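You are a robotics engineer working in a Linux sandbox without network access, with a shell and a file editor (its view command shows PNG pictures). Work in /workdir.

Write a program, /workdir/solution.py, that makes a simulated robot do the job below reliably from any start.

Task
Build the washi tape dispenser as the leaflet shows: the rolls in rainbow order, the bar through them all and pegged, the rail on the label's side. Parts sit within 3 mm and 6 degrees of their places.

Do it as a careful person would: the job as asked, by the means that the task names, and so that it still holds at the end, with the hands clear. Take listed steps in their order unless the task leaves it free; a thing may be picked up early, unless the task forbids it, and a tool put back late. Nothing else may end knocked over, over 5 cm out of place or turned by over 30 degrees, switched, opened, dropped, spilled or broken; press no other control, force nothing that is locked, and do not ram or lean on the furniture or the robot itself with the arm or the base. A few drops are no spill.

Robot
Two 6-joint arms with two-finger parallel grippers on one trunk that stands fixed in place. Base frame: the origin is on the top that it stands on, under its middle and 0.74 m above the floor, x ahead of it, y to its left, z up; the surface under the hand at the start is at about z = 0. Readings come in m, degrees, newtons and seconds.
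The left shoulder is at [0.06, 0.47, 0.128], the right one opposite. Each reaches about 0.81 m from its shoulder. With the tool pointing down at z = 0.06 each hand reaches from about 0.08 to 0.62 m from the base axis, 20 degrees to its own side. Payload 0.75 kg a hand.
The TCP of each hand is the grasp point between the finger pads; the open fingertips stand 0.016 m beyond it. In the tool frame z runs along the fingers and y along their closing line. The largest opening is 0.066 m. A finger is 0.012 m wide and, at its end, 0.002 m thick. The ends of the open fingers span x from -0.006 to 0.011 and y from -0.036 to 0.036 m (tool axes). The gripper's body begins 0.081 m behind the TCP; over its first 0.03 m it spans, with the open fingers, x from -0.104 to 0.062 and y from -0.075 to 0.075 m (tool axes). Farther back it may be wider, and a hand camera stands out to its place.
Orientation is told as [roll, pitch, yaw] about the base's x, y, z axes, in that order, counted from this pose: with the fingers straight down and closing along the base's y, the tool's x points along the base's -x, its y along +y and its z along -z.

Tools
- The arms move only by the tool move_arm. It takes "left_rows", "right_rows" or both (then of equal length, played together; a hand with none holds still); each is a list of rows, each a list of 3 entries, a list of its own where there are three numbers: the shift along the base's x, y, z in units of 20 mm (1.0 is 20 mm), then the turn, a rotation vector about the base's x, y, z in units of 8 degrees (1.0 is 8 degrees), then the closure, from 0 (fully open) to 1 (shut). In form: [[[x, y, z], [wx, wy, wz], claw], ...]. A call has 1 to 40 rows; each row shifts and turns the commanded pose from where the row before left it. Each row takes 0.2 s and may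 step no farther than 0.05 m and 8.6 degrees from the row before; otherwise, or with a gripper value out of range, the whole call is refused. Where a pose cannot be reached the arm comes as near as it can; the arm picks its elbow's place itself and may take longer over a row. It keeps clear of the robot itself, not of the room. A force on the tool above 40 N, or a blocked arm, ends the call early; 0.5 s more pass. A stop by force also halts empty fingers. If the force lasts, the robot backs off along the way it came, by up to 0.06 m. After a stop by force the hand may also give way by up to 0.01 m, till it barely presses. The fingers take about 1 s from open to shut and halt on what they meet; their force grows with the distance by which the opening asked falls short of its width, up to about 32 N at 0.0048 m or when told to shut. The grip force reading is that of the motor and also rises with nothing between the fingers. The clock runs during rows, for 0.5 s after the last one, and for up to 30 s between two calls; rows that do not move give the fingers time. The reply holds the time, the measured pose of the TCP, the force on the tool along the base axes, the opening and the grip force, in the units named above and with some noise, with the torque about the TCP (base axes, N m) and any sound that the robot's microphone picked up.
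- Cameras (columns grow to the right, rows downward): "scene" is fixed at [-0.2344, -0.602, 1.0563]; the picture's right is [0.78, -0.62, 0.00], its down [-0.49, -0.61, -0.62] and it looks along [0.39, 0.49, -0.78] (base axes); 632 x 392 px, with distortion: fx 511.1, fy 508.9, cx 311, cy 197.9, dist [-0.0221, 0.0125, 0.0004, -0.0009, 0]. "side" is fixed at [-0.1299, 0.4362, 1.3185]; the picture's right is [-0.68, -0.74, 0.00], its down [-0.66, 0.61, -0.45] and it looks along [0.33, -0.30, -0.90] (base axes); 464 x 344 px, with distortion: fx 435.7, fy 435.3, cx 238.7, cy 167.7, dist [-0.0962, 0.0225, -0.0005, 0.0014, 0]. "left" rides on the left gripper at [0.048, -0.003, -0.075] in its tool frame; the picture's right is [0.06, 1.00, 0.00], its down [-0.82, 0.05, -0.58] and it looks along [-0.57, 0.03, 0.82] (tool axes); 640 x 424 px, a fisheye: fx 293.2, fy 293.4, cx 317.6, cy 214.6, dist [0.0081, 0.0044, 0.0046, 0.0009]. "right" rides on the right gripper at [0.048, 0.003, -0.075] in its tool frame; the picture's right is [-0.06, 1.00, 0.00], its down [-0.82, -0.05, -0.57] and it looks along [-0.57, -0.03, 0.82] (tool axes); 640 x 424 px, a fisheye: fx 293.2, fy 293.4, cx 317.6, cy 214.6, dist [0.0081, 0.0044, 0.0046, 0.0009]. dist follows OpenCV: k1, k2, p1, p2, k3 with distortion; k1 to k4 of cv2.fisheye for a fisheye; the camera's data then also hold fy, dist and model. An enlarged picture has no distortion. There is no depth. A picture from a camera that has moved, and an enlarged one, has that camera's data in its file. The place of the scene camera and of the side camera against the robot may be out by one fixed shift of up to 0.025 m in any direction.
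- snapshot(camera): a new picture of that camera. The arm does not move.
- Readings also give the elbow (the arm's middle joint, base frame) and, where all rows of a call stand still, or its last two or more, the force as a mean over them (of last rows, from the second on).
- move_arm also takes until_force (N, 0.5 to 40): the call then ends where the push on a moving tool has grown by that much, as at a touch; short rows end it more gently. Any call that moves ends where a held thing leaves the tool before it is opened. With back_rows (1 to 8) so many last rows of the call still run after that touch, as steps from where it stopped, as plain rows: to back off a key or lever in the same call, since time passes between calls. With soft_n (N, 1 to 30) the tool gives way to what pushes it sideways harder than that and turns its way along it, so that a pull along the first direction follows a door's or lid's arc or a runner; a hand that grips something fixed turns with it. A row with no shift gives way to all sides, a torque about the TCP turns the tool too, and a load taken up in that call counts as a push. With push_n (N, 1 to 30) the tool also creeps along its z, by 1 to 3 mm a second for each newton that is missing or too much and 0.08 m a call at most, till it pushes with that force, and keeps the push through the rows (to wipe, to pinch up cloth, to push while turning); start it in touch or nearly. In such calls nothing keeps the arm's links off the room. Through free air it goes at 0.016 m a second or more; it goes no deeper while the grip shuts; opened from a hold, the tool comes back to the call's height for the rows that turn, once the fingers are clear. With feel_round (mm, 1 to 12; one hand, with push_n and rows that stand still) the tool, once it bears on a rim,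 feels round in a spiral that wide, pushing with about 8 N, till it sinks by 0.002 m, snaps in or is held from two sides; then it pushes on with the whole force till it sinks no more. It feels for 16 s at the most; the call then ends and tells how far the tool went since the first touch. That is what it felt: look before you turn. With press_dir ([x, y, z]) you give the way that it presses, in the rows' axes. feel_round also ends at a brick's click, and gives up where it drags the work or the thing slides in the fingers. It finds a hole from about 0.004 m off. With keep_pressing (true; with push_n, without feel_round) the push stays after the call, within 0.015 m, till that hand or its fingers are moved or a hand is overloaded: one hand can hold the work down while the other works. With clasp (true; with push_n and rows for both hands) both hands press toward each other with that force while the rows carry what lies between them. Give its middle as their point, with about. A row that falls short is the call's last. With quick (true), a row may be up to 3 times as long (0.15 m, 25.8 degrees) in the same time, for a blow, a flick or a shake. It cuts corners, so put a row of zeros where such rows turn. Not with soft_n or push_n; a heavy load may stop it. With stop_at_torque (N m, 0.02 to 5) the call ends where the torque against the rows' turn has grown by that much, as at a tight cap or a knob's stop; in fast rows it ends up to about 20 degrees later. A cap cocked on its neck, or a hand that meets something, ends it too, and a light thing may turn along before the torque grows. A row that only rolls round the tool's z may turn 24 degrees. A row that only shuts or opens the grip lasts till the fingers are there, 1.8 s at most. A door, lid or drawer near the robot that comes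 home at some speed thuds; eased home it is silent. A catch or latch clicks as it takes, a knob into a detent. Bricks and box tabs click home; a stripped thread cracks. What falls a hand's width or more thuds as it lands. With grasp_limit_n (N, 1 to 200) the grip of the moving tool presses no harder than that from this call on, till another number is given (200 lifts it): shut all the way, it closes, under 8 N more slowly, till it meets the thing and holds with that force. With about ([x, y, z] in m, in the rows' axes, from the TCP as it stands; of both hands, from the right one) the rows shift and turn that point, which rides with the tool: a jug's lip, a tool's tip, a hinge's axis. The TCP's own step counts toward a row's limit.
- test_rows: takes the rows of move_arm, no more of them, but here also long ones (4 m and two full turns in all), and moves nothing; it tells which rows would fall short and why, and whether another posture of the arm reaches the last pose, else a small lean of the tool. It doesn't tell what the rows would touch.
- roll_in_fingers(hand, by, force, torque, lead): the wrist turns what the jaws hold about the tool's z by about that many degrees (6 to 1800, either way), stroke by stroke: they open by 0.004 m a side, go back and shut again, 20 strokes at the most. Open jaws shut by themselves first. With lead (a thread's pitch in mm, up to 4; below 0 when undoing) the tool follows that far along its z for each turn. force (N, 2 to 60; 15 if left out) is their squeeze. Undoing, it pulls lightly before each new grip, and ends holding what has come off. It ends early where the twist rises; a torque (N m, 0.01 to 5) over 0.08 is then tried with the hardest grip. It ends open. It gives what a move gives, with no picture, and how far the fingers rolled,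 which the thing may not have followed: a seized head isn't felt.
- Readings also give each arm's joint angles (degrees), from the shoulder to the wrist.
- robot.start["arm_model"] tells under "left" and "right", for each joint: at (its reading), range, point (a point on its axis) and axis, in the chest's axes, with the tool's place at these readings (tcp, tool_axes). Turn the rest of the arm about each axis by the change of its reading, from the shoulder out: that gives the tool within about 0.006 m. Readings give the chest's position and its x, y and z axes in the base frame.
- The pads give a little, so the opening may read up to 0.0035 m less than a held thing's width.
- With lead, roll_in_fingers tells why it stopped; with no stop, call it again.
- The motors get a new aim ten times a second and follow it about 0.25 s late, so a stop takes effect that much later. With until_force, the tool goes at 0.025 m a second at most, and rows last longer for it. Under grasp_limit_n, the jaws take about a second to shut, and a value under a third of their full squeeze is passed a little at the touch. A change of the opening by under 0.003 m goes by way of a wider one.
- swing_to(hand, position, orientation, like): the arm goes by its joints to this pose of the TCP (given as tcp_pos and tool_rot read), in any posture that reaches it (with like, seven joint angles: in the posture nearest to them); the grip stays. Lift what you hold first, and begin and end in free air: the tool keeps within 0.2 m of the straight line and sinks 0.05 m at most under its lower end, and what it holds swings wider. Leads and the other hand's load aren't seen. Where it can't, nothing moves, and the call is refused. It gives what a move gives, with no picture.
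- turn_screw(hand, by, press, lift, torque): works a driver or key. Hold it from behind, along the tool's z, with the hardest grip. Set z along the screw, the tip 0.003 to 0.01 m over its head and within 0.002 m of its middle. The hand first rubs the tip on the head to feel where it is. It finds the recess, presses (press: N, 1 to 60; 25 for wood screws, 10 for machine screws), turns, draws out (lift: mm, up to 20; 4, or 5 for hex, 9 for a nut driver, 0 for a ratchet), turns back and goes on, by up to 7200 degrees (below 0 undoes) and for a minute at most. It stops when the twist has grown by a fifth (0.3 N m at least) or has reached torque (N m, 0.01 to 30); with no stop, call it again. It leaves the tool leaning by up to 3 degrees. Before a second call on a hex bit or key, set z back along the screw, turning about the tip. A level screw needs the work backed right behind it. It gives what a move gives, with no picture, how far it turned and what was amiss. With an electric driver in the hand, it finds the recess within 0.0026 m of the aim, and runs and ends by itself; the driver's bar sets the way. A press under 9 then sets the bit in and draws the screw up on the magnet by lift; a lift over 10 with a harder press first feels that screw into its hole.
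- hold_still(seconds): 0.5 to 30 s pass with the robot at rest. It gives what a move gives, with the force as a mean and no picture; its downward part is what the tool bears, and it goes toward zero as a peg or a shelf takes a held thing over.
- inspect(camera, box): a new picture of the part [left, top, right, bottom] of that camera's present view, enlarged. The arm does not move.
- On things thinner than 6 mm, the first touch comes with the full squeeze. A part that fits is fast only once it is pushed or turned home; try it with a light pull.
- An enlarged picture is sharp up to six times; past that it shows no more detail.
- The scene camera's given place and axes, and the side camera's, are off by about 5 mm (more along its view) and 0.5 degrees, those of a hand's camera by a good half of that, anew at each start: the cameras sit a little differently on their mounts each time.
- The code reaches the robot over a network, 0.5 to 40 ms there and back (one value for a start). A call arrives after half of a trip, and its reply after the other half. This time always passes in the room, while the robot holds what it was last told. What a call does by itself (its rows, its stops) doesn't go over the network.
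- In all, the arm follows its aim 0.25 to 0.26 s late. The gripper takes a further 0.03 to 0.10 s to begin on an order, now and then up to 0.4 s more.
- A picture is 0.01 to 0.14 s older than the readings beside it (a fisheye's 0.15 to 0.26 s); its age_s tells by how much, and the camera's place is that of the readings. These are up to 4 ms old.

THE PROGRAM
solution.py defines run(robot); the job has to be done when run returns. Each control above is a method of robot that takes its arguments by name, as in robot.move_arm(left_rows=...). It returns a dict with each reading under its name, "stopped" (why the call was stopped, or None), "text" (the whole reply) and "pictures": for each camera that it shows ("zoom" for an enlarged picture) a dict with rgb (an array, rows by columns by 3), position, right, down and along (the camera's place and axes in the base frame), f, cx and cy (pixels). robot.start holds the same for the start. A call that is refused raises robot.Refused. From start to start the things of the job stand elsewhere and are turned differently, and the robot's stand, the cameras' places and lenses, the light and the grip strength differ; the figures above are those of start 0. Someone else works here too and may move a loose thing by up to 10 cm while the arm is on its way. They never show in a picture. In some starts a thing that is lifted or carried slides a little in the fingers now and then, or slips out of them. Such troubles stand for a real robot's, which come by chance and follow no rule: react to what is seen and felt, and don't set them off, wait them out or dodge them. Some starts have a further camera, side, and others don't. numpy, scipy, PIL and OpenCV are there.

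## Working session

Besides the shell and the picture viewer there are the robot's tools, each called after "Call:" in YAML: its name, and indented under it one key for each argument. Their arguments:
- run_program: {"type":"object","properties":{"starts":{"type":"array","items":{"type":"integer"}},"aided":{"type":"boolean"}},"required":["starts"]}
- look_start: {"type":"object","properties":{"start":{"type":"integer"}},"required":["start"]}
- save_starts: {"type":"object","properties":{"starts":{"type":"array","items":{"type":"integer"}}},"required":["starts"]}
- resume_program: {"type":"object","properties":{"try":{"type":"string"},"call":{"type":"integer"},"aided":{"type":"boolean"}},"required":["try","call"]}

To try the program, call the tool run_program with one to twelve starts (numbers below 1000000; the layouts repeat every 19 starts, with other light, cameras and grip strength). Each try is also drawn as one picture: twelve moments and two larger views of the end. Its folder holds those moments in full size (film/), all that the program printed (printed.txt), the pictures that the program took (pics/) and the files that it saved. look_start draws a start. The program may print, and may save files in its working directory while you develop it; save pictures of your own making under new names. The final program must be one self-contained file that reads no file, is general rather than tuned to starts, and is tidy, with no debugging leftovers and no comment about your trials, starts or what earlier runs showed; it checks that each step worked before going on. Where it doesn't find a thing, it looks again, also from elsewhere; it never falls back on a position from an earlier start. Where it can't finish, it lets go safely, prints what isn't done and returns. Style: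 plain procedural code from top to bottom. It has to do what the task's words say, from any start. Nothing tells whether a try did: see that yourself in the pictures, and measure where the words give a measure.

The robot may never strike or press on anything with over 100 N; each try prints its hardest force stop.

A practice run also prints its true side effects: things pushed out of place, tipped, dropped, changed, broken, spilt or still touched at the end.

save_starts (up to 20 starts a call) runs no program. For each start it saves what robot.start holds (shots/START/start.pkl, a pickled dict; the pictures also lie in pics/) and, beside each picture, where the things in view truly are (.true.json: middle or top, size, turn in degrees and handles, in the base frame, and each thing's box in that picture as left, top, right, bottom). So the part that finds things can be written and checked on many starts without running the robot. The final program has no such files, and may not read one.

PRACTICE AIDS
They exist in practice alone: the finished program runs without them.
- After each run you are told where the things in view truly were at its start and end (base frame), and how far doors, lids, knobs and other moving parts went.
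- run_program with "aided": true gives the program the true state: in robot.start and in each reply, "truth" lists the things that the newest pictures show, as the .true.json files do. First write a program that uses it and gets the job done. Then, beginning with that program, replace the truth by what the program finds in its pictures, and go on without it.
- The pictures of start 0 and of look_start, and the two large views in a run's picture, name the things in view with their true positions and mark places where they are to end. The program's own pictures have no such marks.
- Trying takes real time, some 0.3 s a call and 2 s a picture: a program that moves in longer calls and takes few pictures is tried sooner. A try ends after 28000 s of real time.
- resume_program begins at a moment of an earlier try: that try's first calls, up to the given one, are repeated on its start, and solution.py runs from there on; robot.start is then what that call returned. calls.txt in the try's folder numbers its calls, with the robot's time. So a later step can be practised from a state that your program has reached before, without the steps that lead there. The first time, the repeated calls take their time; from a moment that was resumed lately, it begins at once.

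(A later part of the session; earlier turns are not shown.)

```bash
cd /workdir && cat src/e_vision.py src/f_find.py
```

```text
# ---------------------------------------------------------------- pictures and colours

TONE_LOW, TONE_STEP, TONE_COUNT = np.array([-1.0, -1.8, -2.8]), np.array([0.025, 0.025, 0.2]), (104, 120, 20)


def make_palette():
    """For each material, a table of how likely each tone is to be of it."""
    tones = TONE_LOW + TONE_STEP * (np.indices(TONE_COUNT).reshape(3, -1).T + 0.5)
    density = {name: (1 + np.sum(((tones - mean) / deviation) ** 2, 1) / 8) ** -5.5 / np.prod(deviation)
               for name, (mean, deviation) in MATERIALS.items()}
    total = sum(density.values()) + 0.3
    alike = {'brass': density['yellow'] + 0.8 * density['orange'], 'yellow': density['brass'],
             'orange': 0.8 * density['brass']}
    return {name: (density[name] / (total - alike.get(name, 0))).astype(np.float32) for name in density}


def tones_of(rgb):
    light = np.log(rgb + np.float32(6))
    return np.stack([light[..., 0] - light[..., 1], light[..., 2] - light[..., 1], light[..., 1]], -1)


def table_tone(views):
    """The tone of the green table top in one camera's views, which sets that camera's white balance."""
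    tones = np.vstack([tones_of(view.rgb[::6, ::6]).reshape(-1, 3) for view in views])
    tones = tones[(tones[:, 2] > 4) & (tones[:, 0] + tones[:, 1] < -0.2) & (tones[:, 0] < 0.05)]
    middle = np.median(tones, 0)
    for reach in (0.12, 0.08, 0.05):
        middle = np.median(tones[np.linalg.norm(tones[:, :2] - middle[:2], axis=1) < reach], 0)
    return middle


def make_view(job, arm, picture):
    return Record(arm=arm, rgb=cv2.GaussianBlur(np.float32(picture['rgb']), (0, 0), 0.7), f=picture['f'],
                  centre=np.array([picture['cx'], picture['cy']]), joints=[each.q for each in job.arms],
                  eye=world(arm.camera)[:3, 3], cells=None)


def likeness(job, view, material):
    """How likely each pixel is to show the material."""
    if view.cells is None:
        cells = (tones_of(cv2.GaussianBlur(view.rgb, (0, 0), 0.8)) - view.arm.table - TONE_LOW) / TONE_STEP
        view.cells = np.ravel_multi_index(tuple(np.moveaxis(cells.astype(int), -1, 0)), TONE_COUNT, mode='clip')
    return job.palette[material][view.cells]


def project(view, points):
    return view.centre + view.f * points[..., :2] / np.maximum(points[..., 2:], 1)


def in_frame(view, points, border=0):
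    pixels = project(view, points)
    return (points[..., 2] > 10) & np.all((pixels > border) & (pixels < np.array(view.rgb.shape[1::-1]) - 1 - border), -1)


def sample(image, pixels):
    pixels = np.float32(pixels)
    return cv2.remap(image, pixels[..., 0], pixels[..., 1], cv2.INTER_LINEAR, borderMode=cv2.BORDER_REPLICATE)


def blockers_of(job, view, thing):
    """All that may hide a thing, as (shape, pose in the camera, margin)."""
    to_camera = inverse(world(view.arm.camera))
    blockers = [(each.shape, to_camera @ world(each), 0.5) for each in found_things(job) if each is not thing]
    blockers += [(shape, to_camera @ T, 8) for shape, T in job.fixtures.values()]
    for arm in job.arms:
        tool, margin = to_camera @ world(arm.tool), 0.5 if arm is view.arm else 2.5
        blockers += [(shape, T, margin) for shape, T in fingers_at(tool, arm.width)]
        if arm is not view.arm:
            blockers.append((PALM, tool, 8))
    return blockers


def unblocked(points, blockers):
    """Which points, given in the camera's frame, it can see."""
    free = np.ones(len(points), bool)
    rays = unit(points)
    for shape, T, margin in blockers:
        middle = apply(T, shape.middle)
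        near = free & (middle @ middle - np.maximum(rays @ middle, 0) ** 2 < (shape.radius + margin) ** 2)
        if near.any():
            back = inverse(T)
            free[near] = ~hidden_by(shape, back[:3, 3], apply(back, points[near]), margin)
    return free


# ---------------------------------------------------------------- fitting a shape's edges to a picture

SWELL = 0.2


def visible_edges(view, thing, T, blockers):
    """The edge points that show at the pose T in the camera: their pixels, outward normals and how a step of
    the pose moves them. Of some things only the top counts, as their sides lie in shade or mirror what is near."""
    rows, eye = thing.shape.edges, inverse(T)[:3, 3]
    fronts = [np.sum((eye - rows[:, :3]) * rows[:, k:k + 3], 1) > 0 for k in (6, 9)]
    if thing.top_only:
        up = (world(view.arm.camera) @ T)[2, :3]
        fronts = [front & (rows[:, k:k + 3] @ up > 0.6) for front, k in zip(fronts, (6, 9))]
    outline = fronts[0] != fronts[1]
    points = apply(T, rows[:, :3])
    shown = (outline | fronts[0] & (np.sum(rows[:, 6:9] * rows[:, 9:12], 1) < 0.6)) & in_frame(view, points, 4)
    shown[shown] = ~hidden_by(thing.shape, eye, rows[shown, :3])
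    shown[shown] = unblocked(points[shown], blockers)
    rows, points = rows[shown], points[shown]
    pixels = project(view, points)
    along = unit(project(view, points + 0.1 * rows[:, 3:6] @ T[:3, :3].T) - pixels)
    normals = np.c_[along[:, 1], -along[:, 0]]
    front, back = (np.where(fronts[k][shown, None], rows[:, 6:9], rows[:, 9:12]) for k in (0, 1))
    outward = unit(back - front * np.sum(front * back, 1, keepdims=True))
    normals[np.sum((project(view, points + 0.1 * outward @ T[:3, :3].T) - pixels) * normals, 1) < 0] *= -1
    scale = view.f / points[:, 2]
    slope = scale[:, None] * np.c_[normals, -np.sum(normals * points[:, :2], 1) / points[:, 2]] @ T[:3, :3]
    length = rows[:, 12] * np.linalg.norm(np.cross(rows[:, 3:6], unit(eye - rows[:, :3])), axis=1)
    return Record(pixels=pixels, normals=normals, along=along, outline=outline[shown], scale=scale, length=length,
                  J=np.c_[slope, np.cross(rows[:, :3], slope)])


def edge_matches(view, edges, reach, like):
    """For each edge point the best four steps in the picture along its normal: their offsets and weights."""
    offsets = np.arange(-reach - 3, reach + 4.0)
    pixels = edges.pixels[:, None] + edges.normals[:, None] * offsets[:, None]
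    profile = np.sqrt(sum(sample(view.rgb, pixels + k * edges.along[:, None]) for k in (-1.5, 0, 1.5)) / 3 + 10)
    change = profile[:, 2:] - profile[:, :-2]
    grey = change.mean(2)
    steep = np.sqrt(grey ** 2 + 3 * np.sum((change - grey[..., None]) ** 2, 2))
    before, here, after = steep[:, 1:-3], steep[:, 2:-2], steep[:, 3:-1]
    at = offsets[3:-3] + np.clip(0.5 * (before - after) / np.minimum(before - 2 * here + after, -1e-6), -0.5, 0.5)
    own = sample(like, pixels)
    inside, outside = own[:, :-6], own[:, 6:]
    weight = ((here >= before) & (here > after)) * np.clip((here - 0.1) / 0.4, 0, 1)
    weight *= np.where(edges.outline[:, None], (0.1 + 0.9 * inside) * (1 - 0.65 * outside),
                       0.3 * np.minimum(inside, outside))
    best = np.argsort(-weight, 1)[:, :4]
    return np.take_along_axis(at, best, 1), np.take_along_axis(weight, best, 1)


def best_start(edges, at, weight, cov, blur):
    """Of many steps drawn from the prior, the one that puts most edge points near a match."""
    draws = np.random.default_rng(0).normal(size=(1500, 6)) * np.linspace(0, 1.7, 1500)[:, None] ** 0.5
    steps = draws @ np.linalg.cholesky(cov).T
    some = slice(None, None, len(at) // 120 + 1)
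    miss = np.float32(at[some] - (steps @ edges.J[some].T)[..., None]) / np.float32(blur)
    votes = (np.float32(weight[some]) / (1 + miss ** 2)).max(2) @ edges.length[some] / edges.length[some].sum()
    return steps[np.argmax(votes - 0.002 * np.sum(draws ** 2, 1))]


def fit_edges(job, view, thing, prior, cov, blockers):
    """Fits a thing's pose in the camera to the picture, from coarse to fine. None if too little of it shows.
    Blur and rounded edges swell or shrink an outline, so that is fitted too, lest it be taken for distance."""
    like, T = likeness(job, view, thing.material), prior
    cov = cov + spread(0.02, 0.02)
    firmness, reach = block_diag(np.linalg.inv(cov), SWELL ** -2), None
    for stage in range(6):
        edges = visible_edges(view, thing, T, blockers)
        if edges.length[edges.outline].sum() < 12:
            return None
        widest = 3 * np.sqrt(np.sum(edges.J @ cov * edges.J, 1).max())
        reach = int(np.clip(widest, 5, 80)) if stage == 0 else max(reach // 3, 3)
        at, weight = edge_matches(view, edges, reach, like)
        noise, J = np.hypot(0.5, 0.12 * edges.scale), np.c_[edges.J, edges.outline * edges.scale]
        gone, step = np.r_[step_of(inverse(prior) @ T), 0], np.zeros(7)
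        if stage == 0 and reach > 6:
            step[:6] = best_start(edges, at, weight, cov, reach / 8)
        for blur in np.geomspace(reach / 4, reach / 12, 6):
            sigma = np.hypot(noise, blur)[:, None]
            miss = at - (J @ step)[:, None]
            share = weight * np.exp(-0.5 * (miss / sigma) ** 2)
            share /= share.sum(1, keepdims=True) + 0.06
            trust = share * (edges.length / 4)[:, None] / np.minimum(sigma, 3) ** 2
            information = (J.T * trust.sum(1)) @ J
            pull = J.T @ np.sum(trust * miss, 1) + information @ (gone + step)
            step = np.linalg.solve(information + firmness, pull) - gone
        T = prior @ nudge((gone + step)[:6])
        if reach == 3:
            break
    rim, met = edges.length * edges.outline, share.sum(1)
    inside, outside = sample(like, edges.pixels[:, None] + edges.normals[:, None] * np.array([[-2.5], [3]])).T
    free = np.c_[np.eye(6), -information[:6, 6] / (information[6, 6] + (SWELL * edges.scale.mean()) ** -2)]
    free *= min(1, edges.scale.mean() / 3) ** 2
    return Record(T=T, information=free @ information[:, :6], pull=free @ pull, length=rim.sum(),
                  strain=(gone + step)[:6] @ firmness[:6, :6] @ (gone + step)[:6], support=rim @ met / rim.sum(),
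                  colour=rim @ inside / rim.sum(), contrast=rim @ (inside - outside) / rim.sum(),
                  evidence=edges.length @ (met - 0.5) + rim @ (inside - 0.5))


# ---------------------------------------------------------------- following and finding things

def take_view(job, arm, half=0.55, middle=None):
    """An enlarged picture from a hand's camera; half is half its side, in tangents from its middle."""
    lens = arm.lens
    x, y = (0, -1) if middle is None else middle
    y = max(min(y, 0.86 - half), half - 0.88)
    rays = np.array([[[x - half, y], [x + half, y]]], float)
    K = np.array([[lens['f'], 0, lens['cx']], [0, lens['fy'], lens['cy']], [0, 0, 1]])
    ends = cv2.fisheye.distortPoints(rays, K, np.array(lens['dist'], float))[0]
    box = [ends[0, 0], ends[:, 1].mean() - 10, ends[1, 0], ends[:, 1].mean() + 10]
    reply = job.robot.inspect(camera=arm.side, box=[round(value) for value in box])
    return make_view(job, arm, reply['pictures']['zoom'])


def recall(job, view):
    for arm, q in zip(job.arms, view.joints):
        set_joints(job, arm, q)


def is_good(fit):
    return fit is not None and fit.support > 0.55 and fit.colour > 0.22 + 1.4 * max(0.72 - fit.support, 0)


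def slacks_of(job, thing):
    """How far a thing may have shifted unseen: as a rule, and at the worst."""
    for arm in job.arms:
        if thing.parent is arm.tool:
            pads = world(arm.tool) @ PADS
            return [doubt_in(pads, thing, (0.4, 0.05, 0.4), (0.3, 0.8, 0.2)),
                    doubt_in(pads, thing, (4, 0.3, 4), (2, 9, 2))]
    swing = np.degrees(4 / thing.shape.radius)
    if thing.parent is not None:
        return [spread(0.3, 0.1 * swing), spread(3, swing)]
    return [level_doubt(thing, (0.2, 0.2, 0.02), (0.02, 0.02, 0.12)),
            spread(5, swing) if thing.astray else level_doubt(thing, (5, 5, 0.1), (0.1, 0.1, swing))]


def track(job, view, thing):
    """Corrects a thing's pose from a view if it fits well. Returns the fit, or None if the view can't tell."""
    T, H = relative(job, thing, view.arm.camera)
    if not in_frame(view, apply(T, thing.shape.points)).any():
        return None
    blockers, best = blockers_of(job, view, thing), None
    size = thing.shape.radius if thing.parent is None else min(thing.shape.radius, 32)
    for slack in slacks_of(job, thing):
        fit = fit_edges(job, view, thing, T, H @ job.cov @ H.T + slack, blockers)
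        if fit is None or fit.length < 0.8 * size:
            break
        fit.slack, strained = slack, (best or fit).strain > 20
        if best is None or (fit.evidence > best.evidence + (-0.04 if strained else 0.12) * best.length
                            and fit.support > (0.65 if is_good(best) else 0.6)):
            best = fit
        if not strained and (is_good(fit) and fit.support > 0.85 or fit.length < 1.5 * size):
            break
    if is_good(best):
        loosen(job, thing, best.slack)
        absorb(job, H, best, thing.rough)
        return best
    return best if best is not None and best.length > 2 * thing.shape.radius else None


def seat_camera(job, view):
    """Learns how a camera sits on its hand from the fingertips in its picture."""
    shape = make_shape([apply(T, finger.solids[0]) for finger, T in fingers_at(shift(), view.arm.width)], pitch=1)
    shape.edges = shape.edges[shape.edges[:, 2] > -25]
    T, H = relative(job, view.arm.tool, view.arm.camera)
    fit = fit_edges(job, view, Record(shape=shape, material='black', top_only=False), T, H @ job.cov @ H.T, [])
    if fit is not None and fit.support > 0.7:
        absorb(job, H, fit)
        return True
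    return False


def rival_fits(job, view, thing):
    """Fits of a thing as it is believed to lie and turned in each way that looks nearly the same."""
    T, H = relative(job, thing, view.arm.camera)
    cov, blockers = H @ job.cov @ H.T + spread(0.3, 0.2), blockers_of(job, view, thing)
    return [fit_edges(job, view, thing, T @ twin, adjoint(inverse(twin)) @ cov @ adjoint(inverse(twin)).T, blockers)
            for twin in [shift(), *thing.twins]]


def turn_over(job, thing, twin):
    """Renames a thing's axes without changing what is known of its pose."""
    A = adjoint(inverse(twin))
    thing.T = thing.T @ twin
    job.cov[thing.at] = A @ job.cov[thing.at]
    job.cov[:, thing.at] = job.cov[:, thing.at] @ A.T


def choose_twin(job, views, thing):
    """Settles which way round a nearly symmetric thing lies. Says whether that is sure."""
    votes = np.r_[8.0 * thing.top_only, np.zeros(len(thing.twins))]
    for view in views if thing.twins else []:
        recall(job, view)
        if is_good(track(job, view, thing)):
            fits = rival_fits(job, view, thing)
            if all(fits):
                votes += [fit.evidence for fit in fits]
    turn_over(job, thing, [shift(), *thing.twins][np.argmax(votes)])
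    return len(votes) < 3 or np.ptp(np.sort(votes)[-2:]) > 15


MAP_CELL, MAP_CORNER, MAP_SIZE = 1.5, np.array([-120.0, -690.0]), (534, 830)


def on_table(view, image, beyond):
    """An image of a view thrown onto the table top, as a map."""
    T = inverse(world(view.arm.camera)) @ shift(*MAP_CORNER)
    K = np.array([[view.f, 0, view.centre[0]], [0, view.f, view.centre[1]], [0, 0, 1]])
    warp = K @ T[:3, [0, 1, 3]] * [MAP_CELL, MAP_CELL, 1]
    flat = cv2.warpPerspective(image, warp, MAP_SIZE, flags=cv2.INTER_LINEAR | cv2.WARP_INVERSE_MAP, borderValue=beyond)
    depth = warp[2, 0] * np.arange(MAP_SIZE[0]) + warp[2, 1] * np.arange(MAP_SIZE[1])[:, None] + warp[2, 2]
    return np.where((depth > 0) & (depth < 600), flat, np.float32(beyond))


def covered_by(view, bodies, margin):
    """The pixels of a view that a list of (shape, pose in the room) covers."""
    mask, to_camera = np.zeros(view.rgb.shape[:2], np.uint8), inverse(world(view.arm.camera))
    for shape, T in bodies:
        for corners in shape.solids:
            points = apply(to_camera @ T, corners)
            front, back = points[points[:, 2] > 5], points[points[:, 2] <= 5, None]
            if len(front):
                cuts = front + (back - front) * (front[:, 2:] - 5) / (front[:, 2:] - back[..., 2:])
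                pixels = project(view, np.vstack([front, *cuts]))
                cv2.fillConvexPoly(mask, cv2.convexHull(pixels.round().astype(np.int32)), 1)
    return cv2.dilate(mask, np.ones((2 * margin + 1,) * 2)) > 0


def stencil(thing, T, eye):
    """A thing's shadow on the table from the eye, as a filter for the map: its area counts, a rim round it
    counts against. Also gives where the filter's corner lies."""
    solids = [apply(T, corners) for corners in thing.shape.solids]
    if thing.top_only:
        top = max(corners[:, 2].max() for corners in solids)
        solids = [corners[corners[:, 2] > top - 1] for corners in solids if corners[:, 2].max() > top - 1]
    holes = [apply(T, corners) for corners, normal in thing.shape.outlines
             if T[:3, :3] @ normal @ (eye - apply(T, corners[0])) > 0]
    shadows = [(eye + (corners - eye) * eye[2] / (eye[2] - corners[:, 2:]))[:, :2] for corners in solids + holes]
    rim = 3 + int(thing.shape.radius / 30)
    corner = np.vstack(shadows).min(0) - rim * MAP_CELL
    mask = np.zeros(((np.vstack(shadows).max(0) - corner) / MAP_CELL + rim + 2).astype(int)[::-1], np.float32)
    for k, shadow in enumerate(shadows):
        cells = ((shadow - corner) / MAP_CELL).round().astype(np.int32)
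        cv2.fillConvexPoly(mask, cv2.convexHull(cells), int(k < len(solids)))
    ring = cv2.dilate(mask, np.ones((2 * rim + 1,) * 2)) - cv2.dilate(mask, np.ones((3, 3)))
    return mask / mask.sum() - ring / ring.sum(), corner


def best_place(flat, box, thing, T, eye):
    """Slides a thing over a box (left, top, width, height) of a map. Returns the best score and that pose."""
    weights, corner = stencil(thing, T, eye)
    size = np.array(weights.shape[::-1])
    extra = np.maximum(size - box[2:], size // 4) + 2
    window = cv2.getRectSubPix(flat, tuple((box[2:] + 2 * extra).tolist()), tuple((box[:2] + (box[2:] - 1) / 2).tolist()))
    _, score, _, at = cv2.minMaxLoc(cv2.matchTemplate(window, weights, cv2.TM_CCORR))
    moved = MAP_CORNER + MAP_CELL * (box[:2] - extra + at) - corner
    return score, shift(*moved * (1 - apply(T, thing.shape.middle)[2] / eye[2])) @ T


def guesses(job, view, thing):
    """Where a view has patches of the thing's colour and outline that no known thing accounts for."""
    mix_ups = [{thing.material}, {'brass', 'yellow'}, {'brass', 'orange'}]
    own, others = likeness(job, view, thing.material), [each for each in found_things(job) if each is not thing]
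    alike = [(each.shape, world(each)) for each in others if {each.material, thing.material} in mix_ups]
    for arm in job.arms:
        alike += fingers_at(world(arm.tool), arm.width) + [(PALM, world(arm.tool))] * (arm is not view.arm)
    hidden = covered_by(view, alike, 3) | covered_by(view, job.fixtures.values(), 20 if thing.top_only else 5)
    own = np.where(hidden, np.float32(0), own)
    hidden |= covered_by(view, [(each.shape, world(each)) for each in others], 0)
    flat, eye = on_table(view, np.maximum(own, np.float32(0.35) * hidden), 0.35), world(view.arm.camera)[:3, 3]
    patches = cv2.morphologyEx(np.uint8(flat > 0.55), cv2.MORPH_CLOSE, np.ones((5, 5)))
    _, _, boxes, middles = cv2.connectedComponentsWithStats(patches)
    least = 0.2 * np.prod(np.sort(thing.shape.high - thing.shape.low)[[0, 2]]) / MAP_CELL ** 2
    for k in 1 + np.argsort(-boxes[1:, 4])[:4]:
        for rest in thing.rests if boxes[k, 4] > least else []:
            spot = MAP_CORNER + MAP_CELL * middles[k]
            spot += (eye[:2] - spot) * apply(rest[0], thing.shape.middle)[2] / eye[2]
            tries = [best_place(flat, boxes[k, :4], thing, shift(*spot) @ turn(Z, yaw) @ rest[0], eye)
                     for yaw in np.arange(0, thing.yaws, np.clip(400 / thing.shape.radius, 4, 20))]
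            score, T = max(tries, key=lambda each: each[0])
            yield Record(score=score, T=T, view=view, rest=rest)


def assume(job, views, thing, guess):
    """Enters a thing where a guess has it and fits it to all views. Returns how well they bear it out."""
    recall(job, guess.view)
    height, tilt = np.maximum(guess.rest[1:], (15, 10)) if thing.astray else guess.rest[1:]
    put_frame(job, thing, None, guess.T)
    loosen(job, thing, level_doubt(thing, (0, 0, height), (tilt, tilt, 0)))
    T, H = relative(job, thing, guess.view.arm.camera)
    toward, ranging = unit(inverse(T)[:3, 3]), np.eye(6)
    ranging[:3, :3] = np.outer(toward, guess.T[2, :3]) / (toward @ guess.T[2, :3])
    cov = (ranging @ H @ job.cov @ H.T @ ranging.T
           + level_doubt(thing, (3, 3, 0), (0, 0, np.clip(500 / thing.shape.radius, 4, 20))))
    fit = fit_edges(job, guess.view, thing, T, cov, blockers_of(job, guess.view, thing))
    if not is_good(fit) or fit.length < 2 * thing.shape.radius or fit.colour < 0.45 or fit.contrast < 0.1:
        return 0
    loosen(job, thing, level_doubt(thing, (60, 60, 0), (0, 0, 20)))
    absorb(job, H, fit, thing.rough)
    evidence = fit.evidence
    for view in sorted(views, key=lambda view: (view.arm is not guess.view.arm,
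                                                np.abs(np.subtract(view.joints, guess.view.joints)).sum())):
        recall(job, view)
        fit = track(job, view, thing) if view is not guess.view else None
        evidence += fit.evidence if fit else 0
    double = any(each.shape is thing.shape and gap(world(each), world(thing))[0] < 0.5 * thing.shape.radius
                 for each in found_things(job))
    return 0 if double else evidence


def odds_of(job, thing, guess):
    """How much a thing is to be expected there: near where it was last, or else upright in its holder."""
    near = thing if thing.astray else job.things.get(thing.home)
    away = gap(guess.T, world(near))[0] if near and (near.found or near.astray) else 0
    return (0.25 + 1 / (1 + (away / 220) ** 4)) * (1.25 if guess.rest is thing.rests[0] else 1 - 0.003 * guess.rest[2])


def find(job, views, thing):
    """Looks for a thing in some views and enters it into the filter. True if it was found."""
    tries = []
    for view in views:
        recall(job, view)
        tries += [guess for guess in guesses(job, view, thing) if guess.score > 0.3]
    tries = sorted(tries, key=lambda guess: -guess.score * odds_of(job, thing, guess))[:3 + 2 * len(thing.rests)]
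    if thing.astray:
        tries += [Record(T=T, view=view, rest=thing.rests[0])
                  for T in (world(thing), world(job.things['base']) @ thing.seat) for view in views]
    before = best = saved_belief(job)
    most = thing.shape.radius / 2
    for guess in tries:
        evidence = odds_of(job, thing, guess) * assume(job, views, thing, guess)
        if evidence > most:
            most, best = evidence, saved_belief(job)
        restore_belief(job, before)
    restore_belief(job, best)
    thing.found, thing.known = best is not before, False
    if thing.found:
        choose_twin(job, views, thing)
    take_reading(job, job.reading)
    return thing.found


def find_leaflet(job, views):
    """The leaflet stands where no view shows the table."""
    table = 0
    for view in views:
        recall(job, view)
        table = np.maximum(table, on_table(view, cv2.blur(likeness(job, view, 'table'), (5, 5)), 0))
    leaflet, far_side = Record(shape=LEAFLET, top_only=False), np.array([320, 60, 214, 700])
    _, T = max((best_place(1 - table, far_side, leaflet, turn(Z, yaw), 1e6 * Z) for yaw in range(-126, -50, 4)),
               key=lambda each: each[0])
    job.fixtures['leaflet'] = (LEAFLET, T)
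    take_reading(job, job.reading)
```

```bash
cd /workdir && cat src/g_motion.py src/h_plan.py
```

```text
# ---------------------------------------------------------------- moving the arms

FRICTION = np.array([0.15, 0.68, 0.42, 0.14, 0.2, 0.17]) * DEG


class Setback(Exception):
    """A step went wrong; the part in question is taken up anew."""


def take_reading(job, reading):
    job.reading = reading
    for arm in job.arms:
        set_joints(job, arm, joints_for(arm, read_pose(reading, arm.side)))
        arm.width = 1000 * reading[arm.side + '_gripper_width']


def rows_to(arm, aims):
    """The rows that take an arm's command through these poses."""
    rows = []
    for aim in aims:
        move, spin = aim[:3, 3] - arm.aim[:3, 3], rotvec(aim[:3, :3] @ arm.aim[:3, :3].T) / DEG
        count = int(max(np.linalg.norm(move) / 49, np.linalg.norm(spin) / 8.5)) + 1
        rows += [[(move / 20 / count).tolist(), (spin / 8 / count).tolist(), arm.claw]] * count
        arm.aim = aim
    return rows


def play(job, *moves):
    """Plays each (arm, aims) together; it is a setback if the robot stops or can't reach."""
    rows = [rows_to(arm, aims) for arm, aims in moves]
    count = max(map(len, rows))
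    rows = {arm.side + '_rows': own + rows_to(arm, [arm.aim] * (count - len(own)))
            for (arm, _), own in zip(moves, rows)}
    for first in range(0, count, 40):
        take_reading(job, job.robot.move_arm(**{key: own[first:first + 40] for key, own in rows.items()}))
        stopped = job.reading['stopped']
        if stopped or 'out of reach' in job.reading['text']:
            for arm, _ in moves:
                arm.aim = read_pose(job.reading, arm.side) if stopped else command_for(arm, arm.q)
            raise Setback(stopped.split(';')[0] if stopped else 'a pose was out of reach')


def leads_for(arm, signs):
    """How far each joint's command must run ahead for it to turn one way or the other against its friction."""
    return FRICTION * signs + (arm.drag[0] * (1 - signs) + arm.drag[1] * (1 + signs)) / 2


def learn_drag(arm, signs, wanted):
    """Corrects the leads of the joints that were turned by how far they ended from their aim."""
    arm.drag = np.clip(arm.drag + 0.35 * np.array([signs < -0.9, signs > 0.9]) * (wanted - arm.q), -DEG, DEG)


def joints_to(arm, T):
    """The joint readings at which the tool truly has the pose T."""
    return joints_for(arm, T @ inverse(arm.tool.T)) - arm.offset


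def follow(job, *moves, free=True):
    """Moves each (arm, joint path), leading every joint by its friction, which is learnt in free air."""
    signs = [np.clip(np.diff([arm.q, *path], axis=0) / (0.03 * DEG), -1, 1) for arm, path in moves]
    aims = [[command_for(arm, q, lead) for q, lead in zip(path, leads_for(arm, own))]
            for (arm, path), own in zip(moves, signs)]
    play(job, *((arm, own + own[-1:]) for (arm, _), own in zip(moves, aims)))
    for (arm, path), own in zip(moves, signs):
        if np.abs(path[-1] - arm.q).max() > 8 * DEG and gap(forward(arm, arm.q)[0], arm.aim)[0] > 25:
            raise Setback(f'the {arm.side} arm fell short of its aim')
        if free:
            learn_drag(arm, own[-1], path[-1])


def joint_line(arm, start, end, mm=40, degrees=7.5):
    """Joint angles on the straight way between two postures, in steps of the tool no larger than given."""
    poses = [forward(arm, q)[0] for q in np.linspace(start, end, 7)]
    steps = np.array([gap(A, B) for A, B in zip(poses, poses[1:])]) / (mm, degrees)
    return list(np.linspace(start, end, int(6 * steps.max()) + 2)[1:])


def slide(job, arm, goal, mm=12, free=True):
    """Moves the tool straight to a pose, by so many mm a row."""
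    start = world(arm.tool)
    step = step_of(inverse(start) @ goal)
    count = int(max(np.linalg.norm(step[:3]) / mm, np.linalg.norm(step[3:]) / (5 * DEG))) + 1
    follow(job, (arm, [joints_to(arm, start @ nudge(step * (k + 1) / count)) for k in range(count)]), free=free)


def settle(job, arm, goal, point, mm, degrees):
    """Brings the tool to a pose within these errors at a point of the room, about the room's axes.
    Joints stick and jump, so each try moves as few of them as will do. Says whether any try was needed."""
    lever, extra = apply(inverse(goal), point), np.zeros((2, 6))
    allowed = np.r_[np.ones(3) * mm, np.ones(3) * degrees * DEG]
    uses = np.array(list(itertools.product((0, 1), repeat=6)))
    for attempt in range(10):
        T = world(arm.tool)
        error = np.r_[point - apply(T, lever), rotvec(goal[:3, :3] @ T[:3, :3].T)] / allowed
        if np.abs(error).max() < 1 + 0.1 * attempt:
            return attempt > 0
        J = adjoint(shift(*-apply(T, lever)) @ T) @ forward(arm, arm.q + arm.offset)[1] / allowed[:, None]
        steps = np.linalg.pinv(J * uses[:, None], 1e-6) @ error * uses
        step = steps[np.argmin(np.sum((error - steps @ J.T) ** 2, 1) + uses @ [0.25, 0.5, 0.6, 0.25, 0.3, 0.15]
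                               + np.sum((steps / (3 * DEG)) ** 2, 1))]
        wanted, signs, ways = arm.q + step, np.sign(step), np.array([step < 0, step > 0])
        slack = leads_for(arm, 0 * signs) - (0, 0.25 * DEG, 0, 0, 0, 0)
        lead = leads_for(arm, signs) + np.sum(ways * extra, 0)
        play(job, (arm, [command_for(arm, arm.q, slack), command_for(arm, wanted, lead)]))
        learn_drag(arm, signs, wanted)
        extra += 0.45 * ways * (wanted - arm.q)
    return True


def set_fingers(job, arm, width):
    arm.claw = float(np.clip(1 - width / OPENING, 0, 1))
    play(job, (arm, [arm.aim] * 2))


def tool_looking(arm, eye, target, ahead):
    """The tool pose whose camera looks from eye at target, clear of the fingers, which lie toward ahead."""
    sight = unit(np.subtract(target, eye))
    right = unit(np.cross(ahead, sight))
    return pose(np.c_[right, np.cross(sight, right), sight], eye) @ turn(X, -25) @ inverse(arm.camera.T)


def home_joints(arm):
    return joints_for(arm, shift(260, arm.shoulder[1], 230) @ turn(Y, 180))


# ---------------------------------------------------------------- planning ways, views and grips

STANDOFF, LIFT = 70.0, 65.0


def obstacles(job, *but):
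    things = [thing for thing in found_things(job) if not any(thing is each for each in but)]
    return [(thing.shape, world(thing)) for thing in things] + [*job.fixtures.values(), (WALL, shift())]


def body_of(arm, q):
    """The hand, the forearm and the load of an arm at these joint readings."""
    T = forward(arm, q + arm.offset)[0] @ arm.tool.T
    forearm = T @ shift(z=-HAND) @ turn(Z, -q[5] / DEG) @ turn(Y, -q[4] / DEG)
    return hand_at(T, arm.width) + [(FOREARM_TUBE, forearm)] + ([(arm.held.shape, T @ arm.held.T)] if arm.held else [])


def room_for(bodies, others):
    return clearance(bodies, others, min(FAR, lowest(bodies)))


def detours(arm, start, end):
    """Lists of postures to go by, the shorter ones first."""
    up, home = np.array([0, -12, -4, 0, 0, 0]) * DEG, home_joints(arm)
    yield []
    for k in (1, 2):
        yield [(start + end) / 2 + k * up]
        yield [start + k * up, end + k * up]
    yield [start + up, home, end + up]
    for offsets in np.random.default_rng(0).normal(size=(60, 2, 6)) * [10, 12, 12, 15, 15, 25] * DEG:
        yield list(np.linspace(start, end, 7)[[1, 5]] + 1.5 * up + offsets)


def route(job, arm, end, margin=22):
    """A path of joint readings to a posture that keeps a margin from all things, but for its ends; or None."""
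    other = other_arm(job, arm)
    others = obstacles(job, arm.held, other.held) + body_of(other, other.q)
    ends = [(q, room_for(body_of(arm, q), others) - 2) for q in (arm.q, end)]

    def is_free(q):
        least = min(margin, *(room + 2.3 * margin * np.abs(q - at).max() for at, room in ends))
        return room_for(body_of(arm, q), others) > least

    for detour in detours(arm, arm.q, end):
        corners = [arm.q, *(np.clip(q, JOINT_LOW, JOINT_HIGH) for q in detour), end]
        legs = list(zip(corners, corners[1:]))
        if all(is_free(q) for a, b in legs for q in joint_line(arm, a, b, 20)):
            return [q for a, b in legs for q in joint_line(arm, a, b) + [b]][:-1]
    return None


def travel(job, arm, end):
    path = route(job, arm, end) or route(job, arm, end, 8)
    if path is None:
        raise Setback(f'the {arm.side} arm has no free way')
    follow(job, (arm, path))


def posture_costs(q):
    room = joint_room(q)
    return np.where(room > 1, np.maximum(18 - room, 0) ** 2 / 70, np.inf)


def cheapest(costs, count):
    """The indices of the lowest finite costs."""
    order = np.argsort(costs, axis=None, kind='stable')[:count]
    return [np.unravel_index(k, costs.shape) for k in order if np.isfinite(costs.flat[k])]


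VIEWPOINTS = np.array([turn(Z, bearing) @ turn(Y, 90 + slope) @ shift(z=-distance) @ turn(Z, roll) @ turn(X, -22)
                       for distance in (150, 190, 240, 300, 380, 470) for bearing in range(0, 360, 20)
                       for slope in (25, 38, 52, 68) for roll in range(0, 360, 45)])


def viewpoint(job, arms, points, sides, distance, tried=(), busy=()):
    """One of the arms and a posture from which its camera sees the points well: from about that distance, from
    one of the wished sides but none that an eye has tried, and clear of the busy bodies. None if there is none."""
    cameras, offsets, rated = shift(*points.mean(0)) @ VIEWPOINTS, VIEWPOINTS[:, :3, 3], []
    wish = (np.abs(np.linalg.norm(offsets, axis=1) - distance) / 110
            - 4 * (unit(offsets) @ unit(np.array(sides)).T).max(1)
            + sum(3 * (unit(offsets) @ unit(eye - points.mean(0)) > 0.85) for eye in tried))
    for arm in arms:
        other = other_arm(job, arm)
        others = obstacles(job, other.held) + body_of(other, other.q)
        q = joints_to(arm, cameras @ inverse(arm.camera.T))
        costs = wish + posture_costs(q) + 0.2 * np.abs(q - arm.q).max(1)
        clear = (k for k in cheapest(costs, 500) if room_for(body_of(arm, q[k]), [*others, *busy]) > 28)
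        for k in itertools.islice(clear, 60):
            back = inverse(cameras[k])
            seen = unblocked(apply(back, points), [(shape, back @ T, -0.5) for shape, T in [*others, *busy]])
            rated.append(Record(cost=costs[k] - 5 * seen.mean(), arm=arm, q=q[k]))
    rated.sort(key=lambda each: each.cost)
    return next((each for each in rated[:3] + rated[3::4] if route(job, each.arm, each.q)), None)


def crowding(tool, grip, way, others):
    """The cost of how near a hand comes to other things at a grip, on its way there and with its load."""
    fingers = fingers_at(tool, opening_for(grip)) + fingers_at(tool, grip.width)
    if lowest(fingers) < 0.2 or lowest([(PALM, tool)]) < 10:
        return np.inf
    carried = [shift(*way * k) @ tool for k in np.linspace(0, 1, int(np.linalg.norm(way) / 45) + 2)[1:]]
    near = clearance(fingers + [finger for T in carried for finger in fingers_at(T, grip.width)], others, 8)
    if near < 1:
        return np.inf
    far = clearance([(PALM, T) for T in [tool, tool @ shift(z=-STANDOFF), *carried]], others, 24)
    return (8 - near) ** 2 / 16 + (24 - far) ** 2 / 60 if far > 7 else np.inf


def hold_costs(job, thing, grips, poses, way):
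    """For each arm, pose of a thing and grip, the cost of holding it there and carrying it along a way."""
    tools = np.array(poses)[:, None] @ np.array([grip.T for grip in grips])
    lean, costs = np.arccos(np.clip(-tools[..., 2, 2], -1, 1)) / DEG, []
    for arm in job.arms:
        q = joints_to(arm, np.array([tools, shift(*way) @ tools, tools @ shift(z=-STANDOFF)]))
        fit = (lean < 70) & (np.abs(tools[..., 2, 1]) < 0.6) & (np.abs(q - q[0]).max((0, -1)) < 60 * DEG)
        costs.append(np.where(fit, posture_costs(q).max(0), np.inf))
    costs = np.array(costs) + (lean / 40) ** 2 + 5 * np.abs(tools[..., 2, 1]) + [grip.cost for grip in grips]
    others, known = obstacles(job, thing), {}
    for k, n in np.argwhere(np.isfinite(costs).any(0)):
        key = (tools[k, n].round(2) + 0.0).tobytes()
        if key not in known:
            known[key] = crowding(tools[k, n], grips[n], way, others)
        costs[:, k, n] += known[key]
    return costs


def placing_costs(job, step, grips):
    """For each way in, arm, way round of the part and grip, the cost of putting a part in its place."""
    part, seat = step.part, seat_of(step)
    costs = []
    for way in step.ways:
        out = along_base(step, way * step.start)
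        blocked = clearance([(part.shape, shift(*out) @ seat)], obstacles(job, part)) < 3
        costs.append(hold_costs(job, part, grips, seat @ np.array(part.same), out) + (np.inf if blocked else 0))
    return np.array(costs)


def handover_costs(given, taken):
    """A guess at how well each of some grips can hand a part over to each of others."""
    def apart(depth, first=0, second=0):
        return cdist(*([apply(grip.T, (3, s * grip.width / 2, depth)) for grip in grips]
                       for grips, s in ((given, first), (taken, second))))

    angle = np.arccos(np.clip(np.inner(*([grip.T[:3, 2] for grip in grips] for grips in (given, taken))), -1, 1)) / DEG
    pads = np.min([apart(10, *sides) for sides in itertools.product(BOTH, BOTH)], 0)
    knuckles, palms = apart(-40), apart(-100)
    costs = 4 + (np.maximum(angle - 110, 0) / 25) ** 2 + (np.maximum(185 - palms, 0) / 25) ** 2
    return np.where((pads > 13) & (knuckles > 60) & (palms > 130), costs + np.maximum(25 - pads, 0) / 4, np.inf)


MEETINGS = np.array([shift(x, y, z) @ turn(Y, back) @ turn(X, over) @ turn(Z, skew)
                     for x in (190, 260, 330) for y in (-70, 0, 70) for z in (120, 170, 230)
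                     for back in (-25, 0, 25, 50, 75) for over in (-20, 0, 20) for skew in (-20, 0, 20)])


def meeting(job, part, giver, given, taken):
    """The giver's joint readings at which the other hand can take a part from it. None if there are none."""
    if clearance(hand_at(given.T, opening_for(given)) + fingers_at(given.T, given.width),
                 hand_at(taken.T, opening_for(taken)) + fingers_at(taken.T, taken.width), 5) < 2.5:
        return None
    if clearance([(PALM, given.T)], [(PALM, taken.T)]) < 15:
        return None
    left, right = (taken.T, given.T) if giver.number else (given.T, taken.T)
    y = unit(apply(left, -HAND * Z) - apply(right, -HAND * Z))
    z = unit(np.cross(y, np.cross(y, left[:3, 2] + right[:3, 2] + 0.01 * left[:3, 0])))
    poses = MEETINGS @ inverse(pose(np.c_[np.cross(y, z), y, z], (given.T[:3, 3] + taken.T[:3, 3]) / 2))
    q = np.array([joints_to(arm, poses @ grip.T @ shift(z=-back))
                  for arm, grip in ((giver, given), (other_arm(job, giver), taken)) for back in (0, STANDOFF)])
    others = obstacles(job, part)
    for k in cheapest(2 * posture_costs(q).max(0) + MEETINGS[:, 2, 3] / 100 + 0.3 * np.abs(q[..., 3]).max(0), 80):
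        hands = [body for grip in (given, taken) for back in (0, STANDOFF)
                 for body in hand_at(poses[k] @ grip.T @ shift(z=-back), OPENING)]
        if room_for(hands + [(part.shape, poses[k])], others) > 28:
            return q[0][k]
    return None


def grip_values(job, step):
    """For none, one and two handovers to come, each arm and each grip: the cost of getting the part placed."""
    values, pairs = [placing_costs(job, step, step.part.grips).min((0, 2))], handover_costs(*[step.part.grips] * 2)
    for _ in range(2):
        values.append((pairs + values[-1][::-1, None]).min(2) + [grip.cost for grip in step.part.grips])
    return np.array(values)


def next_handover(job, part, giver, given, values):
    """The best grip for the other hand, given the values still open, and the giver's posture for it, or None."""
    taker = other_arm(job, giver)
    for left, n in cheapest(handover_costs([given], part.grips) + values[:, taker.number], 30):
        q = meeting(job, part, giver, given, part.grips[n])
        if q is not None and (left == 0 or next_handover(job, part, taker, part.grips[n], values[:left])):
            return part.grips[n], q
    return None


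def first_grip(job, part, values, way):
    """The arm and the grip to pick a part up with: one that leads to its place, or else any."""
    picks = hold_costs(job, part, part.grips, [world(part)], way)[:, 0]
    for left, a, n in cheapest(values + picks, 60):
        if left == 0 or next_handover(job, part, job.arms[a], part.grips[n], values[:left]):
            return job.arms[a], part.grips[n]
    for a, n in cheapest(picks, 1):
        return job.arms[a], part.grips[n]
    raise Setback(f'no hand can get at the {part.name}')


def resting_place(job, arm):
    """A pose for what a hand holds on a free spot of the table, between the arms if that can be."""
    part, others = arm.held, obstacles(job, arm.held)
    lying = np.array([shift(z=1.5 - lowest([(part.shape, rest @ same)])) @ turn(Z, yaw) @ rest @ same
                      for rest, _, _ in part.rests[:2] for same in part.same + part.twins for yaw in range(0, 360, 30)])
    spots = np.array(list(itertools.product(range(100, 560, 40), range(-560, 561, 40))))
    for spot in spots[np.argsort(np.linalg.norm(spots - (260, 0), axis=1))]:
        if clearance([(PEG, shift(*spot))], others) >= FAR:
            poses = shift(*spot) @ lying
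            for k, _ in cheapest(hold_costs(job, part, [present_grip(arm)], poses, Z * LIFT)[arm.number], 12):
                if clearance([(part.shape, poses[k])], others) >= FAR:
                    return poses[k]
    raise Setback(f'there is no room to lay the {part.name} down')
```

```bash
cd /workdir && cat src/i_look.py src/k_job.py
```

```text
# ---------------------------------------------------------------- looking round

SURVEY = ((140, 300, 520), (140, 290, 370), (140, 200, 230), (140, 130, 90),
          (410, 200, 110), (410, 220, 240), (410, 290, 370), (410, 300, 520))


def free_arms(job):
    return [arm for arm in job.arms if not arm.held]


def go_home(job, arm):
    if not arm.held:
        arm.claw = 0.0
    if np.abs(arm.q - home_joints(arm)).max() > 5 * DEG:
        travel(job, arm, home_joints(arm))


def views_of(job, arms, spot, reach):
    """Once the arms are at rest, their views of what lies within reach of a spot."""
    take_reading(job, job.robot.hold_still(seconds=0.5))
    views = []
    for arm in arms:
        x, y, z = apply(inverse(world(arm.camera)), spot)
        views.append(take_view(job, arm, np.clip(reach / abs(z), 0.2, 0.9), np.clip((x / z, y / z), -0.6, 0.6)))
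    return views


def go_and_see(job, points, sides, distance, reach, earlier=()):
    """Takes a free hand's camera to where it sees the points anew. Returns that view in a list, or no view."""
    point = viewpoint(job, free_arms(job), points, sides, distance, [view.eye for view in earlier])
    if point is None:
        return []
    travel(job, point.arm, point.q)
    return views_of(job, [point.arm], points.mean(0), reach)


def survey(job):
    """Views of the whole table from both hands."""
    views = []
    for y, x, to in SURVEY:
        tools = [tool_looking(arm, (x, s * y, 335), (to, s * y, 0), X) for arm, s in zip(job.arms, (1, -1))]
        follow(job, *((arm, joint_line(arm, arm.q, joints_to(arm, T))) for arm, T in zip(job.arms, tools)))
        views += [take_view(job, arm, 0.9) for arm in job.arms]
    follow(job, *((arm, joint_line(arm, arm.q, home_joints(arm))) for arm in job.arms))
    return views


def tracks(job, views, thing):
    """The fits of a thing in those of some views that can tell."""
    fits = []
    for view in views:
        recall(job, view)
        fits.append(track(job, view, thing))
    return [fit for fit in fits if fit]


def miss_thing(job, thing):
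    """Enters a thing as missing; a part may then lie in any way, also on other things."""
    attach(job, thing, None)
    thing.found, thing.astray = False, thing.is_part


def review(job, views):
    """Follows the loose things through some views and looks for those that are not where they were."""
    for thing in sorted(found_things(job), key=lambda thing: -thing.shape.radius):
        fits = tracks(job, views, thing) if thing.parent is None else []
        if fits and not any(map(is_good, fits)):
            miss_thing(job, thing)
    for thing in 2 * list(job.things.values()):
        if not thing.found:
            find(job, views, thing)
    take_reading(job, job.reading)


def search(job, thing):
    """Looks for a missing thing where it was last, then at its holder, then all over the table."""
    for spot in [world(each)[:3, 3] for each in (thing, job.things.get(thing.home)) if each]:
        if spot.any() and not thing.found:
            views = []
            for side in (Y, -Y):
                views += go_and_see(job, circle(60, 25, 8, spot), [Z + 0.3 * side], 280, 220, views)
            review(job, views)
    if not thing.found and len(free_arms(job)) == 2:
        for arm in job.arms:
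            go_home(job, arm)
        review(job, survey(job))
    if not thing.found:
        raise Setback(f'the {thing.name} is not to be seen')


def lose(job, thing):
    miss_thing(job, thing)
    raise Setback(f'the {thing.name} is not where it was')


def follow_base(job, views, base):
    """Follows the base and the parts on it through some views; it is lost if they mostly don't fit."""
    fits = tracks(job, views, base)
    if not any(map(is_good, fits)):
        loosen(job, base, level_doubt(base, (2, 2, 0), (0, 0, 1)))
    fits += [fit for thing in found_things(job) if thing.parent is base for fit in tracks(job, views, thing)]
    if sum(fit.length * (is_good(fit) - 0.35) for fit in fits) <= 0:
        lose(job, base)


def find_label(job, base):
    """Turns the base's axes so that its brass label faces -y."""
    lead, views = 0, []
    for attempt, s in enumerate(3 * BOTH):
        label = block(range(-30, 31, 5), [41 * s], (11, 13, 15))
        side = s * world(base)[:3, 1] + 0.8 * Z
        for view in go_and_see(job, apply(world(base), label), [side], 190, 110, views):
            views.append(view)
            follow_base(job, [view], base)
            points = apply(relative(job, base, view.arm.camera)[0], label)
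            if s * unit(relative(job, view.arm.camera, base)[0][:3, 3] - label.mean(0))[1] > 0.4:
                lead += s * (sample(likeness(job, view, 'brass'), project(view, points)[None]).mean() - 0.2)
        if attempt and abs(lead) > 0.08:
            turn_over(job, base, turn(Z, 180 * (lead > 0)))
            return
    raise Setback('the label is not to be seen')


def examine(job, part):
    """Looks at a part from near and from several sides, till it is sure how the part lies."""
    T, views, good = world(part), [], 0
    face = T[:3, np.argmin(part.shape.high - part.shape.low)] * (0.8 if part.shape is CHEEK else 0.3)
    for s in 2 * BOTH:
        new = go_and_see(job, apply(T, part.shape.points[::5]), [Z + s * face], 170, part.shape.radius + 50, views)
        good += sum(map(is_good, tracks(job, new, part)))
        views += new
        if good > 1 and choose_twin(job, views, part):
            return
        if len(views) > 1 and not good:
            break
    lose(job, part)


def get_to_know(job, thing):
    """Finds a thing if need be and sees from near how it lies."""
    if not thing.found:
        search(job, thing)
    if not thing.known:
        (examine if thing.is_part else find_label)(job, thing)
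    thing.known = True


def get_bearings(job):
    views = survey(job)
    for arm in job.arms:
        arm.table = table_tone([view for view in views if view.arm is arm])
        seat_camera(job, take_view(job, arm, 0.45, (0, -0.2)))
    find_leaflet(job, views)
    review(job, views)
    find_leaflet(job, views)
    for thing in found_things(job):
        thing.known = thing.shape is ROLL and abs(world(thing)[2, 2]) < 0.1


# ---------------------------------------------------------------- the job

def steps_of(job):
    """The leaflet's steps. A part comes along one of its ways; start, gates and end are mm short of its seat:
    where it sets out, where its nose meets an opening and where it is let go. It is watched from one of the
    sides and lined up within mm and degrees; grope is the step aside by which it feels for an opening."""
    flanks = [0.7 * Z + s * Y for s in BOTH]

    def step(name, seat, nose, start, gates, end, mm, degrees, grope, ways=(Z,), marks=(), sides=flanks):
        job.things[name].seat = seat
        return Record(part=job.things[name], base=job.things['base'], nose=nose, start=start, gates=gates, end=end,
                      mm=np.array(mm), degrees=np.array(degrees), grope=grope, ways=ways, way=ways[0], sides=sides,
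                      marks=[(job.things[thing], point) for thing, point in marks], eyes=[])

    ends = (('first', -1), ('second', 1))
    cheeks = [step(end + ' cheek', shift(CHEEK_X * s, 0, 36.6), 29, 45, [15], -3, (0.35, 0.35, 2), (1.5, 1.5, 0.7), 0.6)
              for end, s in ends]
    rolls = [step(colour + ' roll', shift(POCKET_PITCH * (k - 2.5), 0, 33) @ turn(Y, 90), 21, 60, [17], 0,
                  (0.5, 0.5, 3), 1.2, 0.8) for k, colour in enumerate(RAINBOW)]
    bar = step('bar', shift(z=37.7), 91, 180, [161, 100, 29], 0, 0.6, 0.45, 2.5, ways=(X, -X),
               sides=[0.2 * Z + s * Y for s in BOTH])
    pegs = [step(end + ' peg', shift(HOLE_X * s, 0, 41.5), 14, 45, [14], 3, (0.5, 0.5, 2), 3, 1.2,
                 marks=[('bar', (HOLE_X * s, 0, 3.9))], sides=[*flanks, 0.7 * Z + s * X]) for end, s in ends]
    rail = step('rail', shift(0, -22.6, 63.6), 10, 35, [8], -3, (0.4, 0.4, 2), (1, 1, 0.3), 0.6,
                marks=[(end + ' cheek', (0, -22.6, 27)) for end, _ in ends], sides=[1.5 * Z + s * X for s in BOTH])
    return [*cheeks, *rolls, bar, *pegs, rail]


def suits(job, steps, T):
    """Whether every step could be done at ease with the base at the pose T."""
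    stages, base = [], job.things['base']
    for step in steps:
        stages.append((step, saved_belief(job)))
        put_frame(job, step.part, base, seat_of(step))
        step.part.found = True
    easy = True
    for step, stage in stages[::-1]:
        restore_belief(job, stage)
        base.T = T
        easy = easy and placing_costs(job, step, step.part.grips).min() < 5
    restore_belief(job, stages[0][1])
    return easy


def base_shift(job, steps):
    """The least slide of the base to where it suits: the arm, the grip and the poses on the way, or None."""
    base = job.things['base']
    others = obstacles(job, base)
    room = min(12, clearance([(BASE, base.T)], others) - 1)
    slides = np.array(list(itertools.product(range(-120, 121, 20), range(-120, 121, 20), range(-78, 79, 13))))
    for x, y, yaw in slides[np.argsort(np.linalg.norm(slides / (45, 45, 28), axis=1))[1:700]]:
        poses = [shift(k * x, k * y) @ base.T @ turn(Z, k * yaw) for k in np.linspace(0, 1, 6)]
        if all(clearance([(BASE, T)], others) > room for T in poses) and all(suits(job, steps, T) for T in poses[-2:]):
            for a, n in cheapest(hold_costs(job, base, base.grips, poses, Z).max(1), 1):
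                return job.arms[a], base.grips[n], poses
    return None


def make_room(job, steps):
    """Slides the base a little if it stands where the hands could not do every step."""
    base = job.things['base']
    for _ in range(3):
        get_to_know(job, base)
        plan = None if suits(job, steps, base.T) else base_shift(job, steps)
        if plan is None:
            return
        arm, grip, poses = plan
        go_home(job, other_arm(job, arm))
        take_hold(job, arm, base, grip)
        tools, arm.held = [T @ inverse(poses[0]) @ world(arm.tool) for T in poses[1:]], None
        put_frame(job, base, None, poses[-1])
        loosen(job, base, level_doubt(base, (7, 7, 0.1), (0.1, 0.1, 6)))
        follow(job, (arm, [joints_to(arm, T) for T in tools]), free=False)
        follow(job, (arm, [arm.q]), free=False)
        let_go(job, arm)
        base.found = sight(job, arm, base)


def look_over(job, steps):
    """Sees from both sides where the parts of these steps are now."""
    base, views = job.things['base'], []
    get_to_know(job, base)
    for s in BOTH:
        points = apply(world(base), block((-79, 0, 79), (-22, 0, 22), [62]))
        views += go_and_see(job, points, [Z + 0.7 * s * world(base)[:3, 1]], 200, 120, views)
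    follow_base(job, views, base)
    for step in steps:
        fits = tracks(job, views, step.part)
        step.part.known = (not fits or any(map(is_good, fits))) and is_seated(step)


def clear_hands(job):
    for arm in job.arms:
        if arm.held:
            put_down(job, arm)
    recover(job)


def persist(job, work, *details):
    """Tries a piece of work several times over; says whether it got done."""
    for attempt in range(7):
        try:
            if attempt:
                recover(job)
            if attempt < 6:
                work(job, *details)
                return True
        except (Setback, job.robot.Refused) as setback:
            print(setback)
    return False


def run(robot):
    job = make_job(robot)
    steps = steps_of(job)
    loose, locking = steps[:8], steps[9:]
    works = [(get_bearings,), (make_room, steps), *((mount, step) for step in loose), (look_over, loose),
             *((mount, step) for step in steps), (look_over, steps), *((mount, step) for step in locking)]
    for work in works:
        if not persist(job, *work):
            break
    persist(job, clear_hands)
    undone = [step.part.name for step in steps if not is_seated(step)]
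    print('Not in place: ' + ', '.join(undone) if undone else 'The dispenser is built.')
```

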